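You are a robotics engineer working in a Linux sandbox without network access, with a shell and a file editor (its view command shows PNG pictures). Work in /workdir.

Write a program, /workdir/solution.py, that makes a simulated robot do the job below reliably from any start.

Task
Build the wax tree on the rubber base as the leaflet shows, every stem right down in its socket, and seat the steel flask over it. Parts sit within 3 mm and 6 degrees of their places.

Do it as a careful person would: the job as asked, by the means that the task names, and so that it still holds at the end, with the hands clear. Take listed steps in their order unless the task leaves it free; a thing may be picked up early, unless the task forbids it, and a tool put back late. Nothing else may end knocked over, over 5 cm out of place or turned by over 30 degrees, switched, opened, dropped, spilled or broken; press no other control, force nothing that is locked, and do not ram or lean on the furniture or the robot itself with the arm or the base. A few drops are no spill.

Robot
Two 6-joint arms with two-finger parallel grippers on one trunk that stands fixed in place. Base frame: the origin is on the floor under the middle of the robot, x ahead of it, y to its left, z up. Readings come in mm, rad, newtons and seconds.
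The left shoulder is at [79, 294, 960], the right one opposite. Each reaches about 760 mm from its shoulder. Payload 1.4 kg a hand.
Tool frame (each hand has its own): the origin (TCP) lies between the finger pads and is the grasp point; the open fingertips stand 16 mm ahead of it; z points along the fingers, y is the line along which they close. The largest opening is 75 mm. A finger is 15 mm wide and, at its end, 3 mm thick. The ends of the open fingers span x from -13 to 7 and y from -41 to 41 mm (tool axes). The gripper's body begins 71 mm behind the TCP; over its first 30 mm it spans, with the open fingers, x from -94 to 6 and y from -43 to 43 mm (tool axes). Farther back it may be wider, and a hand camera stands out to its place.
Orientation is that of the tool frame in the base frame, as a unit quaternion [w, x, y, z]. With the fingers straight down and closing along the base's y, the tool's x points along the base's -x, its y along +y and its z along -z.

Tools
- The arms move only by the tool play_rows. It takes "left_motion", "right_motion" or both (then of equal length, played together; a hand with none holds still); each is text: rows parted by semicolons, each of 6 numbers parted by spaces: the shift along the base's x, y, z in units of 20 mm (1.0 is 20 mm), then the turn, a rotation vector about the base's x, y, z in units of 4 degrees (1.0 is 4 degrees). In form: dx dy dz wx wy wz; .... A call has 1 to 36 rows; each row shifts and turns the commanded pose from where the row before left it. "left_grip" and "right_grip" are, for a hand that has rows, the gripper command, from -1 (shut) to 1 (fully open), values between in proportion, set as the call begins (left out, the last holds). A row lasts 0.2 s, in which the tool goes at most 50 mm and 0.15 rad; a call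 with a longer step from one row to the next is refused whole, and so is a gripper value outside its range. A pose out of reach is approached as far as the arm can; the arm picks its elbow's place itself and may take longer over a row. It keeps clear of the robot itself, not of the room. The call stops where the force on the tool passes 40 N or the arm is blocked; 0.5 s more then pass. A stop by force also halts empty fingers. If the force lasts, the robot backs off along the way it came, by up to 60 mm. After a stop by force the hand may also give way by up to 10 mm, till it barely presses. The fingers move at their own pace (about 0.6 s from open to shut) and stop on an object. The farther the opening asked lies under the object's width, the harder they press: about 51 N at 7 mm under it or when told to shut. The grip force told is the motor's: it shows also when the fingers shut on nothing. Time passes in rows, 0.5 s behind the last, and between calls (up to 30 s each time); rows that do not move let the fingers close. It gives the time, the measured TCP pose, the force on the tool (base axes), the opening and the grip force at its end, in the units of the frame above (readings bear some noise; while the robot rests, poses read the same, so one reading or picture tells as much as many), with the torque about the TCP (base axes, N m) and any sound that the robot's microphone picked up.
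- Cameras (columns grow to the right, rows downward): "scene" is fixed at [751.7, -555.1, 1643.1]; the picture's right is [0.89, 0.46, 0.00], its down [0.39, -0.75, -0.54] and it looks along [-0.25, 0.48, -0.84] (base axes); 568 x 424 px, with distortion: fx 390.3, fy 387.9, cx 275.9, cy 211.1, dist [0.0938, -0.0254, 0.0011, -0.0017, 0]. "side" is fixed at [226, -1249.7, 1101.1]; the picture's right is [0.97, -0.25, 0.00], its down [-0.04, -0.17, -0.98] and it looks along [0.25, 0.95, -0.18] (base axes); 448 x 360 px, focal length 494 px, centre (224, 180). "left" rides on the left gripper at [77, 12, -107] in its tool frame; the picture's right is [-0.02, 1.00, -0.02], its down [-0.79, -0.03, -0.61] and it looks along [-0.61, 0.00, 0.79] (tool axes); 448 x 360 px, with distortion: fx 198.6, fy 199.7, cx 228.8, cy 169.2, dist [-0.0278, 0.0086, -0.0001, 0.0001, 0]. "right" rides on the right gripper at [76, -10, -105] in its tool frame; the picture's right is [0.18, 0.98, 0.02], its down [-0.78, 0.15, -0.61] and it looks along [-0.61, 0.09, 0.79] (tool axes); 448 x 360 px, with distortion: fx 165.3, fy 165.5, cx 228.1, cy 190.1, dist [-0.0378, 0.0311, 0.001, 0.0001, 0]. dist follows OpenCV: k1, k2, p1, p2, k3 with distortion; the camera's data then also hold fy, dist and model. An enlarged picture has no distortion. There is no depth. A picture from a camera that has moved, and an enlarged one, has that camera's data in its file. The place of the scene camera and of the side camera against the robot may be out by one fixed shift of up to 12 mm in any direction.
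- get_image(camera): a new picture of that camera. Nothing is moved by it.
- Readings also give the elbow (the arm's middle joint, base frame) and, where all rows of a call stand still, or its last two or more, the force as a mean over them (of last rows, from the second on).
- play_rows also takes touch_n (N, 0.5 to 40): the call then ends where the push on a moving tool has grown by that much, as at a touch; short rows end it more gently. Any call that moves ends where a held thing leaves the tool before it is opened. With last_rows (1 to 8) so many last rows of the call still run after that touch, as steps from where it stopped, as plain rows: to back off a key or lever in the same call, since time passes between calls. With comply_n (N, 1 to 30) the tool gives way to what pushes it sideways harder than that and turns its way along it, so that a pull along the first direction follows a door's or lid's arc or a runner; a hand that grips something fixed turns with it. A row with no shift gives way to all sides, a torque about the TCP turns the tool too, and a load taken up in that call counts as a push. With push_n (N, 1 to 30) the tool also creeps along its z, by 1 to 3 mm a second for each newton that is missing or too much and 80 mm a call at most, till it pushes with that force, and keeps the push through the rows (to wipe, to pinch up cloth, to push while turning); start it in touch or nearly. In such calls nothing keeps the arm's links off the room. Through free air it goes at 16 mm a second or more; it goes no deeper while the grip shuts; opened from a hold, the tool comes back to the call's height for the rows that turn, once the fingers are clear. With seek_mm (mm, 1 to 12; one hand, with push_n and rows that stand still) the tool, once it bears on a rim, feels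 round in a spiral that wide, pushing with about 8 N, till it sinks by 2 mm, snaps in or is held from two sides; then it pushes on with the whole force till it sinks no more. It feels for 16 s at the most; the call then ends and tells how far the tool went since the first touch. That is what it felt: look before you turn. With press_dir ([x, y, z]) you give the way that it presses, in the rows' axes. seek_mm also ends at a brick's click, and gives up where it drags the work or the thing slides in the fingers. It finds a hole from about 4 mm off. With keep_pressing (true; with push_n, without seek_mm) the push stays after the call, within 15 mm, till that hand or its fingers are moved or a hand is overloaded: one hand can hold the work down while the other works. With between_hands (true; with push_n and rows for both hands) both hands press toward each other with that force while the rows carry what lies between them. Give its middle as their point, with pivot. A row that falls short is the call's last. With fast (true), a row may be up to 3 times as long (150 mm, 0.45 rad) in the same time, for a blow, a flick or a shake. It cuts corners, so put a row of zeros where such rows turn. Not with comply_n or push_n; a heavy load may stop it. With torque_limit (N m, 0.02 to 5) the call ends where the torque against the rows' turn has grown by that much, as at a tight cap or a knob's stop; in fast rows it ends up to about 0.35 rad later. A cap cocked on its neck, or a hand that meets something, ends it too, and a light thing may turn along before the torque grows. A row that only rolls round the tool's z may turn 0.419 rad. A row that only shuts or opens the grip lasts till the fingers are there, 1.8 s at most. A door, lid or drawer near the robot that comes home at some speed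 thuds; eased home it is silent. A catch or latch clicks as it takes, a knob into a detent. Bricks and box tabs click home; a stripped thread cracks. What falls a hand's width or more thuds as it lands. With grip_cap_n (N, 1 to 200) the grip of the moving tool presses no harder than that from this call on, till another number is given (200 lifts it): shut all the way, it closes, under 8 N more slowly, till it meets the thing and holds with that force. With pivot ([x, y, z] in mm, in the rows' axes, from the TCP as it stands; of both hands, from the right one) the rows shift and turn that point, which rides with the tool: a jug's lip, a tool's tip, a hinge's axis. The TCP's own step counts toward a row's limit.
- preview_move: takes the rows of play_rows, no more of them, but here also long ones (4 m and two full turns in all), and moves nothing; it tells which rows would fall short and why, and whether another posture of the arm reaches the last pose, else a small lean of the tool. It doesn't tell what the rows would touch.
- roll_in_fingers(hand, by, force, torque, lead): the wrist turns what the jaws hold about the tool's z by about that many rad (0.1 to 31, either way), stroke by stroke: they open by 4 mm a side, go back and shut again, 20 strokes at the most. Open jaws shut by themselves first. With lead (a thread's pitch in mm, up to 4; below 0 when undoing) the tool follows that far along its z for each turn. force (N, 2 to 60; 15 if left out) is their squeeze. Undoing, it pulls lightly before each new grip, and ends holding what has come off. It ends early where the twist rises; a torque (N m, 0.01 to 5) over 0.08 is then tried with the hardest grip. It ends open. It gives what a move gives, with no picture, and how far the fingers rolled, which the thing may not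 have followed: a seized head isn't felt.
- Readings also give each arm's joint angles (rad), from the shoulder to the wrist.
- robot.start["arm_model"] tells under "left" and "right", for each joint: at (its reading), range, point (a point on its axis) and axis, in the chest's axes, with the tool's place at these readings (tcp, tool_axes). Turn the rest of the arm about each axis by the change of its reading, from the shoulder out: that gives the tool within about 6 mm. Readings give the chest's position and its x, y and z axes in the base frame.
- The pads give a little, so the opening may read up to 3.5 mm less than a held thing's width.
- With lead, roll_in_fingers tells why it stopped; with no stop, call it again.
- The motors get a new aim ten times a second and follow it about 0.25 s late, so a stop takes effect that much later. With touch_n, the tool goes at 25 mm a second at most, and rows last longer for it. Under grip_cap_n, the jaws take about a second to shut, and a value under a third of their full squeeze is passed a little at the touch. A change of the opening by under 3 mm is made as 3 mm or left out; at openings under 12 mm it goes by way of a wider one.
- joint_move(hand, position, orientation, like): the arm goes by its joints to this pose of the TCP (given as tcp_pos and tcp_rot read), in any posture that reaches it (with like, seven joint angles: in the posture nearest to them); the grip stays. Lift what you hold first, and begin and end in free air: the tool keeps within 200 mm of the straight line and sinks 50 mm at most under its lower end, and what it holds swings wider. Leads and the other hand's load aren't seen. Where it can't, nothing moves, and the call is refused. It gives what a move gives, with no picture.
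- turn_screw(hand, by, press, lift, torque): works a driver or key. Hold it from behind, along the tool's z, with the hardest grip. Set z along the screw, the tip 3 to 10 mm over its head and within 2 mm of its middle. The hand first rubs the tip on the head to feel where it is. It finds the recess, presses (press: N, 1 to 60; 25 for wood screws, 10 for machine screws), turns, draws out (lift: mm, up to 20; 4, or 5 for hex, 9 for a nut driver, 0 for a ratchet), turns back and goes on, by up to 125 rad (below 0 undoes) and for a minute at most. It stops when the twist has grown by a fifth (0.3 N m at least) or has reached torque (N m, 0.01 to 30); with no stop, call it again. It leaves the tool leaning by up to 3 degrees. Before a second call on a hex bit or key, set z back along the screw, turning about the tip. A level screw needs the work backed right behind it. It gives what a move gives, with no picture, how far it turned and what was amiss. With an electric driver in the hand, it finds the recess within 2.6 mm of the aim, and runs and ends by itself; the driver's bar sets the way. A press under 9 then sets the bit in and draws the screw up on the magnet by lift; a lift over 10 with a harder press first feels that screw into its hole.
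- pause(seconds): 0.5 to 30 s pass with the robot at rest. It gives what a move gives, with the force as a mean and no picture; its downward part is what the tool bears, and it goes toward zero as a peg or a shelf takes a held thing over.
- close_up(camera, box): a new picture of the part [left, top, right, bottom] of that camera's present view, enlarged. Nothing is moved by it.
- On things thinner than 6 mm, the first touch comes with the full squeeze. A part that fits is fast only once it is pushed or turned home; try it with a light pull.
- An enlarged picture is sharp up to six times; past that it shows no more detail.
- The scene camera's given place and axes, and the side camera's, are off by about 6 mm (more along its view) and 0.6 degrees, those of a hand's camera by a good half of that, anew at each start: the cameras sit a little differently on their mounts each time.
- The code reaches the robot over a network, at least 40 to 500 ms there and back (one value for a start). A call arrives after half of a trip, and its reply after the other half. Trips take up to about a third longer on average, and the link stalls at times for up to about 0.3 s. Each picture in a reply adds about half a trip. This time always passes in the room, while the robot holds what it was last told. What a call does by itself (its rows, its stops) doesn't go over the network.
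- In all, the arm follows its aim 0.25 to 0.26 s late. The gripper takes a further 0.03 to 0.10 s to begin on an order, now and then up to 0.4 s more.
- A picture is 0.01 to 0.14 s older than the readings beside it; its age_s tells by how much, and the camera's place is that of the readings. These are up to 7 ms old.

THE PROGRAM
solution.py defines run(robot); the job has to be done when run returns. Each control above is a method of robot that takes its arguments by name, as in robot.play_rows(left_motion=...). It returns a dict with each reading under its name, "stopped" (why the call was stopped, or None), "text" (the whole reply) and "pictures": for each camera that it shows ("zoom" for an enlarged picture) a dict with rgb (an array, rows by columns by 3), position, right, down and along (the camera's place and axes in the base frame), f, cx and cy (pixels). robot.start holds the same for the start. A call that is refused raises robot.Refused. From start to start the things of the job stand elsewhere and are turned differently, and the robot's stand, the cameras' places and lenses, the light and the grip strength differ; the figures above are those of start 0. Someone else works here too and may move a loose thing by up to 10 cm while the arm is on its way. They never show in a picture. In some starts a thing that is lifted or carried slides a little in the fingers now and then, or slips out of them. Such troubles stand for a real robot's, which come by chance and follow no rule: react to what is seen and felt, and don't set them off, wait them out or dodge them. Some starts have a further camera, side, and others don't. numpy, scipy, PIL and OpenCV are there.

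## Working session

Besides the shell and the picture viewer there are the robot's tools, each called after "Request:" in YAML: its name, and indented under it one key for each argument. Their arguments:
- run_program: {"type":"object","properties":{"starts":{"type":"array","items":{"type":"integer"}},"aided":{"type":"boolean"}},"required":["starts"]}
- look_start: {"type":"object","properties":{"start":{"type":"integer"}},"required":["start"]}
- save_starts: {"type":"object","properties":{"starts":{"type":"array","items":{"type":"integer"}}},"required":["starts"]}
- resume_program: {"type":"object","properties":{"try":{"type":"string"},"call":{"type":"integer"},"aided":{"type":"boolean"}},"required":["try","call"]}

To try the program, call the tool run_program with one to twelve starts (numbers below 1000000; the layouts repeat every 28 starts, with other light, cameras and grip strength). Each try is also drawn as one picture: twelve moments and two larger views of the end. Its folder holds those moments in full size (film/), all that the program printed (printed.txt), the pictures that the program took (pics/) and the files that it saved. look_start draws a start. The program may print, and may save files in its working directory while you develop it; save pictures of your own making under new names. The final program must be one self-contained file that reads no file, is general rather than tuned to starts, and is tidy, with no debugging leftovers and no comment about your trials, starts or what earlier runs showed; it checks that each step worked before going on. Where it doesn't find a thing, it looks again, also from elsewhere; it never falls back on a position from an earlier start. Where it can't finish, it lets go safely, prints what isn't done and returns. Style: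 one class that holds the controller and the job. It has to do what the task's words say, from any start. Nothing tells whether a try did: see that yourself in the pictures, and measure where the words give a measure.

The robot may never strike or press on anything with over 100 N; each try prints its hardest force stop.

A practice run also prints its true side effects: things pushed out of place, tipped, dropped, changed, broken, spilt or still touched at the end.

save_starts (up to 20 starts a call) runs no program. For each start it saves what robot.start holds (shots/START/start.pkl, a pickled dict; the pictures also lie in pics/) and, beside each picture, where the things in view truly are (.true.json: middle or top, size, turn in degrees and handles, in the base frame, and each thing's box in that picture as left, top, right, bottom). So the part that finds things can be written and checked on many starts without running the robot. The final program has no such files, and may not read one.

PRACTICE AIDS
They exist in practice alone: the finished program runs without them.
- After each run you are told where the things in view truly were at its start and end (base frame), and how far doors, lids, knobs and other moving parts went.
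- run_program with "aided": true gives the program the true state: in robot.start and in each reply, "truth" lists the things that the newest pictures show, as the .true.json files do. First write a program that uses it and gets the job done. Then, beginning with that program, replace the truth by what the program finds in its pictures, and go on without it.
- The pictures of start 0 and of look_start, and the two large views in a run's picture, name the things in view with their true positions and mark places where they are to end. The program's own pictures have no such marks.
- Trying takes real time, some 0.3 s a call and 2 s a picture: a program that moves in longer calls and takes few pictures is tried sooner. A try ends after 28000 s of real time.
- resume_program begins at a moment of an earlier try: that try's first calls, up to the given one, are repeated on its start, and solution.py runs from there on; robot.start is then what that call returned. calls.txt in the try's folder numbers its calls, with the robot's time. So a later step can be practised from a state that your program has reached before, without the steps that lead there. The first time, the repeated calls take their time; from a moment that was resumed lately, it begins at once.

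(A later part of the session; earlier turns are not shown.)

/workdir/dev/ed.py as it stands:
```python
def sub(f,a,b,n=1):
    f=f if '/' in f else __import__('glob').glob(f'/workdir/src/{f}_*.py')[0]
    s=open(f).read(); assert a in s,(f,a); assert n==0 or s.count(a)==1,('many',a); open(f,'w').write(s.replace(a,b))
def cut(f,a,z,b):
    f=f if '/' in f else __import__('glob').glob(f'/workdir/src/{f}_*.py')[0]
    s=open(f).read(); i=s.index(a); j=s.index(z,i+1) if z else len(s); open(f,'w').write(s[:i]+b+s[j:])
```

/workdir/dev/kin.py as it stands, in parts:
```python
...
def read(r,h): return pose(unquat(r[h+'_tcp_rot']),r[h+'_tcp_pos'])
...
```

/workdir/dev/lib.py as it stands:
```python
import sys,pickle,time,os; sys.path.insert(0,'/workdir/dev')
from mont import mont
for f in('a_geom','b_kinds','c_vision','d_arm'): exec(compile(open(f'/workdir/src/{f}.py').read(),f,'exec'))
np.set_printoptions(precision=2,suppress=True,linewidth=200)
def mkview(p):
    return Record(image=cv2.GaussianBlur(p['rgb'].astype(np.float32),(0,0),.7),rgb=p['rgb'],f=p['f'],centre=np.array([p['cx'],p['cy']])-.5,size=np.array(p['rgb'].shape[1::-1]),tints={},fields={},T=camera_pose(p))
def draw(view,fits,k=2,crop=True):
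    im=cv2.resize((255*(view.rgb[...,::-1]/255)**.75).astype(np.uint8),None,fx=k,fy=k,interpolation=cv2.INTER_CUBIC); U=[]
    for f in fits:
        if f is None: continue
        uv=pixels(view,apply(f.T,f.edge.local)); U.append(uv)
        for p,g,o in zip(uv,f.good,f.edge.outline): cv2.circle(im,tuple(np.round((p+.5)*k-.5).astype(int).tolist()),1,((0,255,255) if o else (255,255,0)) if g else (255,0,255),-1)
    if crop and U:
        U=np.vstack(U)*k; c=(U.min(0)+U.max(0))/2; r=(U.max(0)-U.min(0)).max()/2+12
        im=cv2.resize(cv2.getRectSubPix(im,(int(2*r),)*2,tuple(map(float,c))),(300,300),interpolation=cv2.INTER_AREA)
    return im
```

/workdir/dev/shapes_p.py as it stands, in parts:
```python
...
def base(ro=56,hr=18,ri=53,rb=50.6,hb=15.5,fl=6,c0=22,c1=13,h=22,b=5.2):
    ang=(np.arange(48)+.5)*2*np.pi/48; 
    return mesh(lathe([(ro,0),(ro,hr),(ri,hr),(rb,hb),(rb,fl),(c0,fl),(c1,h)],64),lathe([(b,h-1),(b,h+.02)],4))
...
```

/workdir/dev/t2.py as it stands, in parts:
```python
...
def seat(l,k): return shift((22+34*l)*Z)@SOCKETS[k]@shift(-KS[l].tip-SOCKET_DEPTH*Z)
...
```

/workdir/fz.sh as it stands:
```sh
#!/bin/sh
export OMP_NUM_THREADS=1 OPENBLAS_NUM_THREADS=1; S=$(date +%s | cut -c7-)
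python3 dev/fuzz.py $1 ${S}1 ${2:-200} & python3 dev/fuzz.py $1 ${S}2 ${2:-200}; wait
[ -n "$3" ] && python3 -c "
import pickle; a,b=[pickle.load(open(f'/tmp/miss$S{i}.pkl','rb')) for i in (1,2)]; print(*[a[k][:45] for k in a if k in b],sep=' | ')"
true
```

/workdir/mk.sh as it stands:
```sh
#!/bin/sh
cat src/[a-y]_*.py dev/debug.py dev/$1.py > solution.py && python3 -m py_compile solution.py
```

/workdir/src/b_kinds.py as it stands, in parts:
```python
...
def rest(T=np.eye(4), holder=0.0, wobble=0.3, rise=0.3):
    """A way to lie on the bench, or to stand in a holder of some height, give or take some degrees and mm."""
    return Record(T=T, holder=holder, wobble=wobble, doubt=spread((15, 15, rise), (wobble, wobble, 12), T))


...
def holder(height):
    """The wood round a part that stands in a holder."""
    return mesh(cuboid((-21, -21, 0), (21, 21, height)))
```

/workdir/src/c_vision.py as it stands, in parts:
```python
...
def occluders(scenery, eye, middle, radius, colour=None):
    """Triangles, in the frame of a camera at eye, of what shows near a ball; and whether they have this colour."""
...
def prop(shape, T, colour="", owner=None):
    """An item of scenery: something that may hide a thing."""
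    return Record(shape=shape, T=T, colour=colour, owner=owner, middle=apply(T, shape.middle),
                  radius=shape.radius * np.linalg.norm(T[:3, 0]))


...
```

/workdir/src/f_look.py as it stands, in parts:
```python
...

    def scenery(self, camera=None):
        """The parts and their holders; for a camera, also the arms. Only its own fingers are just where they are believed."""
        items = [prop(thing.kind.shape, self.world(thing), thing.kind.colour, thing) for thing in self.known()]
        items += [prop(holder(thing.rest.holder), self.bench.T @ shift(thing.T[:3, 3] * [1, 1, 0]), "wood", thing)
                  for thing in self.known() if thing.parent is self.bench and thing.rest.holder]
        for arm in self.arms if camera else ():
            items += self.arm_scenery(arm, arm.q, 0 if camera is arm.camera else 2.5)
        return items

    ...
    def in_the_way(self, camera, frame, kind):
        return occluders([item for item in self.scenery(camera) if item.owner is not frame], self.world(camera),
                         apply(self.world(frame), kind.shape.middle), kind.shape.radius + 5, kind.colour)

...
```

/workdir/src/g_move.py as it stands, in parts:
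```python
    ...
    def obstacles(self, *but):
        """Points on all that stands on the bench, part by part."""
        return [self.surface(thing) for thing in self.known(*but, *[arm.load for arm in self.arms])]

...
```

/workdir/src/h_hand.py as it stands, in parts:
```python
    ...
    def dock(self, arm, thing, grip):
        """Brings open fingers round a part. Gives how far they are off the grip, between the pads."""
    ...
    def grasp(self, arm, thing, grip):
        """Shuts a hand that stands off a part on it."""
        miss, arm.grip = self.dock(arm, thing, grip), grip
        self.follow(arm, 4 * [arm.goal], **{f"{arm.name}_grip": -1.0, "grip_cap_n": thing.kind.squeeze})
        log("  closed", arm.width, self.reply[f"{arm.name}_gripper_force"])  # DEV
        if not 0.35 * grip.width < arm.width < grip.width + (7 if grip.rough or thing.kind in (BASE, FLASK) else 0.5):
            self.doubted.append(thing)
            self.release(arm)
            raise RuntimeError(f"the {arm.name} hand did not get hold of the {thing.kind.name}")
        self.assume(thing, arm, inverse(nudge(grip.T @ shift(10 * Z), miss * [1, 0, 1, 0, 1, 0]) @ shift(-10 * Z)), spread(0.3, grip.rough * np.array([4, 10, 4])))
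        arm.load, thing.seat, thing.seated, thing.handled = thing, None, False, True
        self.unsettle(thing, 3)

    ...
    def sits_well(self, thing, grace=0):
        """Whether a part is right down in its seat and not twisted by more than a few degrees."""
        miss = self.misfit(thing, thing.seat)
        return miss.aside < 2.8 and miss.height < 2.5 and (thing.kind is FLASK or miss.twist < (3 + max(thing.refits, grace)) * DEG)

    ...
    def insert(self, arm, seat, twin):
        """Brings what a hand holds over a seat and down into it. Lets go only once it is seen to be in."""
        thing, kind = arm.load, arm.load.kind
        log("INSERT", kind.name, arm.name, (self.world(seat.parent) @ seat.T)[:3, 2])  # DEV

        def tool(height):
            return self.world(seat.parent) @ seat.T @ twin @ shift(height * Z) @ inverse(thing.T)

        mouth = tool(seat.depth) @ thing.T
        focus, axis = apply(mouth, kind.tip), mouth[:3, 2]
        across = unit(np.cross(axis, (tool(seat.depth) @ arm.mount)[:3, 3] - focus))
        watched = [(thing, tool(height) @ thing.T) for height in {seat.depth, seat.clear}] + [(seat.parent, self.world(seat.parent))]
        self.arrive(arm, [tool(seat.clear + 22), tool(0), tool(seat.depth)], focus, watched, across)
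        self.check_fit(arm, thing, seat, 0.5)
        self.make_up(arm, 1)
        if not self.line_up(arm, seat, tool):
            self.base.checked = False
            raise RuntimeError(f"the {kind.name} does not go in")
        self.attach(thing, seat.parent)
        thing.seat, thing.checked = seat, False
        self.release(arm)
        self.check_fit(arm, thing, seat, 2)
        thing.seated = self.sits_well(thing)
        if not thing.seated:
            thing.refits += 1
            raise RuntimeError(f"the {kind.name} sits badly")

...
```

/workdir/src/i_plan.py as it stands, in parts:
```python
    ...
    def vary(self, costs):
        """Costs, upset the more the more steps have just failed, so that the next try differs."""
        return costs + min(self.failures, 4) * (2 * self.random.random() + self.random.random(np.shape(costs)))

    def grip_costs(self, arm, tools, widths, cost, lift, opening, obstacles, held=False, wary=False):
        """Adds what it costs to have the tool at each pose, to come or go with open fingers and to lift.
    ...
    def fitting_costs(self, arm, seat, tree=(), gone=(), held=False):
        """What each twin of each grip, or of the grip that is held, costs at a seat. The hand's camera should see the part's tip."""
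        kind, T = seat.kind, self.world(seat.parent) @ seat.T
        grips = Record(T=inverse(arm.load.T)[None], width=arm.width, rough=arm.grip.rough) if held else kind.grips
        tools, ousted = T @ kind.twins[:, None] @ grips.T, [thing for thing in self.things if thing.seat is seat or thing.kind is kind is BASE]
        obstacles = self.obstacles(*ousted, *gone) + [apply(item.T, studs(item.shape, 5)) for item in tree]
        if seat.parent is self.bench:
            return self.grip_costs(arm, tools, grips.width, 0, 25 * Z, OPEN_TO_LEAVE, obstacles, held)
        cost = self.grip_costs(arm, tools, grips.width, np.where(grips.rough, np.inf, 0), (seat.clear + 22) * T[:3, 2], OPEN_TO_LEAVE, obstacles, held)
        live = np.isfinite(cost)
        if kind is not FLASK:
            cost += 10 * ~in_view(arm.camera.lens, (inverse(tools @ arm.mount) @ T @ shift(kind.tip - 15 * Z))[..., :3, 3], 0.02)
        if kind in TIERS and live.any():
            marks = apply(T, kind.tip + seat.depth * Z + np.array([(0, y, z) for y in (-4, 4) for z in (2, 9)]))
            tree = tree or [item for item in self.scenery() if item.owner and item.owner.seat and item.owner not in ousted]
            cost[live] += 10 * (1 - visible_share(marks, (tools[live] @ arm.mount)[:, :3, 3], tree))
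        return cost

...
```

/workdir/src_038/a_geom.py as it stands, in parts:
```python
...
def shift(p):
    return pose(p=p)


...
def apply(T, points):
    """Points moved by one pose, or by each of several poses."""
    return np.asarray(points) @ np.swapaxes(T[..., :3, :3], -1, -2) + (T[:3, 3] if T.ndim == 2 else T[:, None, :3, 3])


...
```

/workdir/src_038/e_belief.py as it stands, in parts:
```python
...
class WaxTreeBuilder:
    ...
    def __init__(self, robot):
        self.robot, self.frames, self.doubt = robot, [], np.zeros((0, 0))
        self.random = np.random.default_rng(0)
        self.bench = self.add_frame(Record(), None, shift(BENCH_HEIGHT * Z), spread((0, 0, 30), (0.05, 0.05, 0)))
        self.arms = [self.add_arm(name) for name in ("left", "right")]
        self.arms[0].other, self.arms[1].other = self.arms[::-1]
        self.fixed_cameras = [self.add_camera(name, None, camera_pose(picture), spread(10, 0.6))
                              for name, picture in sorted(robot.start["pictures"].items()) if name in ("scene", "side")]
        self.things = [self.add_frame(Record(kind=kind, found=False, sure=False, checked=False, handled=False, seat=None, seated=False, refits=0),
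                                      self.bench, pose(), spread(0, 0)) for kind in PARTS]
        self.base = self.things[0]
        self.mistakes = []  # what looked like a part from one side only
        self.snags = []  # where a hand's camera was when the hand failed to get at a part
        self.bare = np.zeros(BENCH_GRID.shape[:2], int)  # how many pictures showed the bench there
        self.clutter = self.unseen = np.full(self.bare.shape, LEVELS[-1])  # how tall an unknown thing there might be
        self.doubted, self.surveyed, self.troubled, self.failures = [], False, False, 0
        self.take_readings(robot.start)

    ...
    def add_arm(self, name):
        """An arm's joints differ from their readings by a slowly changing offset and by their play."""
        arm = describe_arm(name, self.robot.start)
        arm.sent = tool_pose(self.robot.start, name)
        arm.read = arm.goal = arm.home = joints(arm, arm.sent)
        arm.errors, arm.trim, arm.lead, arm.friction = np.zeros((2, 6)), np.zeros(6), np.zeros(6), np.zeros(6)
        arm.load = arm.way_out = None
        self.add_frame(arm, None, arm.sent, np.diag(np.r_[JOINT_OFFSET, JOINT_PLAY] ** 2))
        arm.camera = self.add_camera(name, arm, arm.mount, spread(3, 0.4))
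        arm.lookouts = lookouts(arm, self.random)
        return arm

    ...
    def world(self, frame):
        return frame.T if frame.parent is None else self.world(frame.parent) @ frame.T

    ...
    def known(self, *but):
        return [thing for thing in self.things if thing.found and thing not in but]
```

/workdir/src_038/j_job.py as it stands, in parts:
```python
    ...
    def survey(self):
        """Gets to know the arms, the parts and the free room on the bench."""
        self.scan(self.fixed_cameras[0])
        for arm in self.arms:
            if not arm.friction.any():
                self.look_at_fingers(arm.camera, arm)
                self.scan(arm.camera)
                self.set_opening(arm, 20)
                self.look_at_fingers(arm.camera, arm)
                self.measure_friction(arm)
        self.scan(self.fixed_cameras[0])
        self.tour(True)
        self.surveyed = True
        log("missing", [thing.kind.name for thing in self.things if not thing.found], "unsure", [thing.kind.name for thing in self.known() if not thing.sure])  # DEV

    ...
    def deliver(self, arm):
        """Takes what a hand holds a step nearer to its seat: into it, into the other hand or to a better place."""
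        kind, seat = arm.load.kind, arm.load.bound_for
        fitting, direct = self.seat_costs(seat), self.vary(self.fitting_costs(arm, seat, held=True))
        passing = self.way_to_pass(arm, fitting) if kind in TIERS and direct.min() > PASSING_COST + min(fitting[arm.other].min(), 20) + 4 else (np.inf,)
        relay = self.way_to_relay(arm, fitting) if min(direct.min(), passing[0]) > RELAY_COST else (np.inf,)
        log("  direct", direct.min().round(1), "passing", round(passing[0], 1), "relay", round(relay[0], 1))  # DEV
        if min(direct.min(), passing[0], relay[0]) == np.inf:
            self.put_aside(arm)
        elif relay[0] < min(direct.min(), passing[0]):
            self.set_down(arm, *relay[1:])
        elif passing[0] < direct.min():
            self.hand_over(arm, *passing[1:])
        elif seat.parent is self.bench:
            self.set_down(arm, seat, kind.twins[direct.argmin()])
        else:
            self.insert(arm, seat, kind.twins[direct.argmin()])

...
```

```bash
cd /workdir && cat > /tmp/e1.py <<'EOF'
exec(open('/workdir/dev/ed.py').read())
sub('h',"return miss.aside < 2.8 and miss.height < 2.5 and","return miss.aside < (5 if thing.kind is FLASK else 2.8) and miss.height < 2.5 and")
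# emptied holders
sub('f','''        items += [prop(holder(thing.rest.holder), self.bench.T @ shift(thing.T[:3, 3] * [1, 1, 0]), "wood", thing)
                  for thing in self.known() if thing.parent is self.bench and thing.rest.holder]
        for arm in''','''        items += self.holders()
        for arm in''')
sub('f','''    def scenery(self, camera=None):''','''    def holders(self):
        return [prop(holder(thing.rest.holder), self.bench.T @ shift(thing.T[:3, 3] * [1, 1, 0]), "wood", thing)
                for thing in self.known() if thing.parent is self.bench and thing.rest.holder]

    def scenery(self, camera=None):''')
sub('f','''        items = [prop(thing.kind.shape, self.world(thing), thing.kind.colour, thing) for thing in self.known()]
        items += self.holders()
''','''        items = [prop(thing.kind.shape, self.world(thing), thing.kind.colour, thing) for thing in self.known()] + self.holders()
''')
sub('f','''        return occluders([item for item in self.scenery(camera) if item.owner is not frame], self.world(camera),
                         apply(self.world(frame), kind.shape.middle), kind.shape.radius + 5, kind.colour)''','''        items = [item for item in self.scenery(camera) + self.woodwork * (frame is self.base) if item.owner is not frame]
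        return occluders(items, self.world(camera), apply(self.world(frame), kind.shape.middle), kind.shape.radius + 5, kind.colour)''')
sub('e','''        self.bare = np.zeros(''','''        self.woodwork = []  # the holders, which may hide the base's edge also when they are empty
        self.bare = np.zeros(''')
sub('j','''        self.surveyed = True
''','''        self.surveyed, self.woodwork = True, self.holders()
''')
# palm margin
sub('i','''        if seat.parent is self.bench:
            return self.grip_costs(arm, tools, grips.width, 0, 25 * Z''','''        if seat.parent is self.bench:
            return self.grip_costs(arm, tools, grips.width, 0, 25 * Z''')
sub('i','''        cost = self.grip_costs(arm, tools, grips.width, np.where(grips.rough, np.inf, 0), (seat.clear + 22)''','''        if kind is HUB:  # the palm has to keep well off the sprue's top
            obstacles.append(apply(self.world(seat.parent), SPRUE.studs + 8 * Z))
        cost = self.grip_costs(arm, tools, grips.width, np.where(grips.rough, np.inf, 0), (seat.clear + 22)''')
sub('h','''        miss, arm.grip = self.dock(arm, thing, grip), grip
''','''        miss, arm.grip, arm.tries = self.dock(arm, thing, grip), grip, 0
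''')
sub('h','''            self.base.checked = False
            raise RuntimeError(f"the {kind.name} does not go in")''','''            self.base.checked, arm.tries = False, arm.tries + 1
            raise RuntimeError(f"the {kind.name} does not go in")''')
sub('j','''self.vary(self.fitting_costs(arm, seat, held=True))
''','''self.vary(self.fitting_costs(arm, seat, held=True)) + RELAY_COST * (arm.tries // 2)
''')
EOF
python3 /tmp/e1.py && ./mk.sh x6 && cat dev/p2.py && cat dev/why2.py && cat dev/fake.py | head -60
```

```text
exec(open('/workdir/dev/fake.py').read())
import collections
L=[]
def log(*a):
    L.append(a)
    if VERB: print(*a,flush=True)
VERB=len(sys.argv)>2
for n in sys.argv[1].split(','):
    L.clear(); b=restore(n,10**6 if n[0]=='f' else None) if '_' in n else thaw(sorted(glob.glob(f'runs/*_start{n}/state.pkl'))[-1][:-10],Fake); t=time.time()
    for s,u in itertools.combinations(b.known(),2):
        if gap(s.T,u.T)[0]<10 and s.parent is b.bench: u.T=shift([0,0,0])@u.T; u.T[:3,3]=min((2*p.T[:3,3]-q.T[:3,3] for p in b.known() for q in b.known() if b.is_in_rack(p) and b.is_in_rack(q) and 30<gap(p.T,q.T)[0]<48),key=lambda x:np.linalg.norm(x-s.T[:3,3])+999*any(np.linalg.norm(x-o.T[:3,3])<20 for o in b.known())); u.T[2,3]=s.T[2,3]; b.clutter=np.where(np.linalg.norm((BENCH_GRID-u.T[:3,3])[...,:2],axis=-1)<60,np.minimum(b.clutter,17),b.clutter)
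    try: b.failures=0; b.build(); r='ok'
    except Exception as e: r=repr(e) if isinstance(e,KeyError) else traceback.format_exc()
    c=collections.Counter(a[0].split()[0] for a in L if a[0].isupper())
    print(n,r,dict(c),'calls',b.robot.n,'rows',getattr(b,'rows',0),'t',round(time.time()-t),*([a for a in L if a[0]=='site']+[[]])[0][1:],{str(a[1]) for a in L if a[0].startswith('TROUBLE')},flush=True)
    d=f'runs/f_{n.split("start")[-1]}'; os.makedirs(d+'/ck',exist_ok=True); open(d+'/ck/1.pkl','wb').write(dump_state(b)); pickle.dump((b.robot.start,),open(d+'/tape.pkl','wb'))
exec(open('/workdir/dev/fake.py').read())
b=restore(sys.argv[1],int(sys.argv[2]))
for t in b.known():
    if not t.kind.name.startswith(sys.argv[3]) or t.seated: continue
    a=b.arms_for(t)[0]; k=t.kind; T=b.world(t); print(T[:3,3].round(),np.linalg.norm((T[:3,3]-a.foot)[:2]).round())
    tools=(T@k.twins[:,None]@k.grips.T).reshape(-1,4,4); R=lambda v:np.resize(v,len(tools)); own=R(own_costs(k))
    oroom=R(hand_distance(open_hand(k.grips.T,k.grips.width+9,k.grips.opening-9),studs(k.shape,k.shape.radius/12)).min(1))
    st=joints(a,np.array([tools,tools@shift(-STANDOFF*Z),shift(30*Z)@tools])); lw=leeway(a,st); I=np.flatnonzero((lw[0]>-.05)&(tools[:,2,2]<-.2))
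    if not len(I): continue
    C=np.array([b.clearance(bulk(a,q[I],R(k.grips.width)[I],R(k.grips.width+k.grips.opening)[I]),b.obstacles(t)) for q in st])
    for n in np.argsort(-np.minimum(C[:,0].min(0),oroom[I]))[:7]:
        i=I[n]; print(' p',round(np.arcsin(-tools[i,2,2])/DEG),st[0,i].round(2),'lw',lw[:,i].round(2),'w',R(k.grips.width)[i],'own',oroom[i].round(1),'room',C[:,0,n].round(),'dip',C[:,1,n].round())
# offline builder with ideal perception, from surveyed states
exec(open('/workdir/dev/lib.py').read())
import glob,traceback
def log(*a):
    if VERB: print(*a,flush=True)
VERB=0
exec(compile(''.join(open(f).read() for f in sorted(glob.glob('/workdir/src/[e-y]_*.py'))),'cls','exec'))
def thaw(d,cls=WaxTreeBuilder):
    S,W=pickle.load(open(d+'/state.pkl','rb')); st=pickle.load(open(d+'/tape.pkl','rb'))[0]
    b=cls(Record(start=st,n=0,Refused=KeyError)); b.doubt=S['doubt']
    for f,s in zip(b.frames,S['frames']):
        for k,v in s.items(): setattr(f,k,(None if v is None else b.frames[v]) if k=='parent' else f.kind.rests[1 if f.kind is SPRUE else v] if k=='rest' else v if v.ndim else v.item())
    for a in b.arms: b.refresh(a)
    b.surveyed=True
    for t in b.things: t.sure, t.witness = t.found, np.zeros(3)
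    for name,rgb,f,c,T,_ in W:
        cam=Record(parent=b.bench,T=T,slot=slice(0,6),motion=np.eye(6))
        b.chart(Record(image=cv2.GaussianBlur(cv2.resize(rgb,None,fx=2,fy=2).astype(np.float32),(0,0),.7),f=f,centre=c,size=2*np.array(rgb.shape[1::-1]),camera=cam))
    return b
def mapim(b):
    im=cv2.applyColorMap((255*np.sqrt(b.clutter/360)).astype(np.uint8),cv2.COLORMAP_JET); im[b.bare>0]=140; im[b.bare>1]=210; im=cv2.resize(im,None,fx=2,fy=2,interpolation=0)
    for t in b.known():
        i,j=cells(b.surface(t)); im[2*i,2*j]={'red':(0,0,255),'green':(0,120,0)}.get(t.kind.colour,(0,0,0))
    return im[::-1,::-1][20:,40:-40].copy()
class Fake(WaxTreeBuilder):
    reply={'left_gripper_force':0,'right_gripper_force':0}
    def play(s,arm,aims,**k):
        s.robot.n+=1; s.rows=getattr(s,'rows',0)+len(aims); arm.errors*=0; arm.trim=np.zeros(6); arm.read=np.array(arm.goal); s.refresh(arm)
        if leeway(arm,arm.goal)<-.03: log('LIMIT',arm.name,arm.goal)
        g=k.get(arm.name+'_grip')
        if g is not None: arm.width=(g+1)*37.5 if g>-1 else s.closing
    def look(s,cam,things): s.robot.n+=1; return np.ones(len(things),bool)
    def grasp(s,arm,thing,grip): s.closing=grip.width; super().grasp(arm,thing,grip)
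    def check_turn(s,t): pass
    def scan(s,c): pass
    def get_bearings(s,c,n): pass
    def draw(s,t,arm,hook,pull):
        s.search=lambda k:0; super().draw(t,arm,hook,pull); del s.search; t.found=t.sure=True; t.T=t.T@turn(.8*Z) if t.rest.holder else shift(pull)@t.T
    def is_stuck(s,a): return False
    def read_hole(s,c): return True
    def find_in_hand(s,a): return True
    def checkpoint(s):
        if s.failures>6: raise KeyError('gave up')
    def note_arrival(s,*a): pass
    def note_fit(s,*a): pass
    def slide(s,arm,T,pace=4): super().slide(arm,T,pace)
_d=open('/workdir/dev/debug.py').read(); exec(_d[_d.index('import io, zlib'):_d.index('LOG = open')])
def restore(run,n=None,cls=None):
    d=sorted(glob.glob(f'/workdir/runs/*{run}'))[-1]; N=sorted(int(f[:-4]) for f in os.listdir(d+'/ck')); n=min(k for k in N if k) if n is None else max(k for k in N if k<=n)
    b=(cls or Fake)(Record(start=pickle.load(open(d+'/tape.pkl','rb'))[0],n=n,Refused=KeyError)); load_state(b,open(f'{d}/ck/{n}.pkl','rb').read()); return b
```

```bash
cd /workdir && export OMP_NUM_THREADS=1 OPENBLAS_NUM_THREADS=1 && python3 - <<'EOF'
exec(open('/workdir/dev/ed.py').read())
sub('e',"arm.load = arm.way_out = None","arm.load, arm.grip, arm.way_out, arm.tries = None, None, None, 0")
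EOF
./mk.sh x6; (timeout 560 python3 dev/p2.py 038_start69,038_start61,038_start63,038_start65 > /tmp/p1.txt 2>&1 & timeout 560 python3 dev/p2.py 038_start62,038_start66,038_start67,038_start68 > /tmp/p2.txt 2>&1; wait); cat /tmp/p1.txt /tmp/p2.txt
```

```text
038_start69 ok {'PICK': 18, 'SET': 1, 'INSERT': 17, 'PASS': 4} calls 772 rows 4500 t 79 [3. 9.] [330. -91.] 84 50 [375. -35.] set()
038_start61 ok {'PICK': 18, 'SET': 1, 'INSERT': 17, 'PASS': 4} calls 820 rows 4721 t 66 [2. 8.] [ 525. -225.] 114 71 [ 420. -110.] set()
038_start63 KeyError('gave up') {'PICK': 7, 'SET': 2, 'INSERT': 5, 'PASS': 3, 'INSPECT': 7, 'TROUBLE': 7} calls 394 rows 1866 t 72 [2. 9.] [542. -60.] 184 52 [305.  25.] {'no hand could take the signet ring'}
038_start65 ok {'PICK': 18, 'INSERT': 17, 'PASS': 4, 'SET': 1, 'END': 2} calls 772 rows 4071 t 74 [ 2. 12.] [406.  67.] 49 47 [380.   0.] set()
038_start62 ok {'PICK': 18, 'SET': 1, 'INSERT': 17, 'PASS': 4, 'END': 2} calls 770 rows 4215 t 72 [ 2. 10.] [500.  36.] 166 46 [430.  55.] set()
038_start66 ok {'PICK': 18, 'INSERT': 17, 'PASS': 5, 'SET': 1, 'END': 3, 'INSPECT': 5, 'TROUBLE': 5} calls 798 rows 4512 t 85 [ 2. 14.] [419.  44.] 50 46 [405.  75.] {'no hand could take the flask'}
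038_start67 KeyError('gave up') {'PICK': 6, 'SET': 1, 'INSERT': 5, 'PASS': 4, 'INSPECT': 7, 'TROUBLE': 7} calls 398 rows 2061 t 42 [4. 7.] [414.  -2.] 71 59 [380. -35.] {'no hand could take the signet ring'}
038_start68 ok {'PICK': 18, 'INSERT': 17, 'PASS': 4, 'SET': 1} calls 767 rows 4206 t 78 [2. 9.] [370. -14.] 50 45 [345. -25.] set()
```

```bash
cd /workdir && ./fz.sh 038 400 2>&1 | tail -30
```

```text
6 episodes
22 episodes
```

```bash
cd /workdir && ./mk.sh x6 && rm -rf src_042 && cp -r src src_042 && cat tr.sh lg.sh
```

```text
#!/bin/sh
for d in runs/$1_start*; do echo "== ${d#runs/}"; grep -v "^    " $d/log.txt | grep "TROUBLE\|MISTAKE\|INSPECT\|ASIDE\|DRAW\|Error\|missing \['\|unsure \['" | sed 's/  */ /g; s/TROUBLE //; s/the //g' | cut -c1-${2:-90} | tr '\n' ';'; echo; done
#!/bin/sh
# lg.sh RUN [from to] : log without measurement lines (or with, in a call range)
d=$(ls -d runs/*$1 | tail -1)
if [ -z "$2" ]; then grep -v '^    ' $d/log.txt; else awk -v a=$2 -v b=$3 'match($0,/\[[0-9]+\]/){n=substr($0,RSTART+1,RLENGTH-2)+0} n>=a&&n<=b' $d/log.txt; fi | sed 's/  */ /g; s/\[ /[/g; s/\.\([] ]\)/\1/g' | cut -c1-170
```

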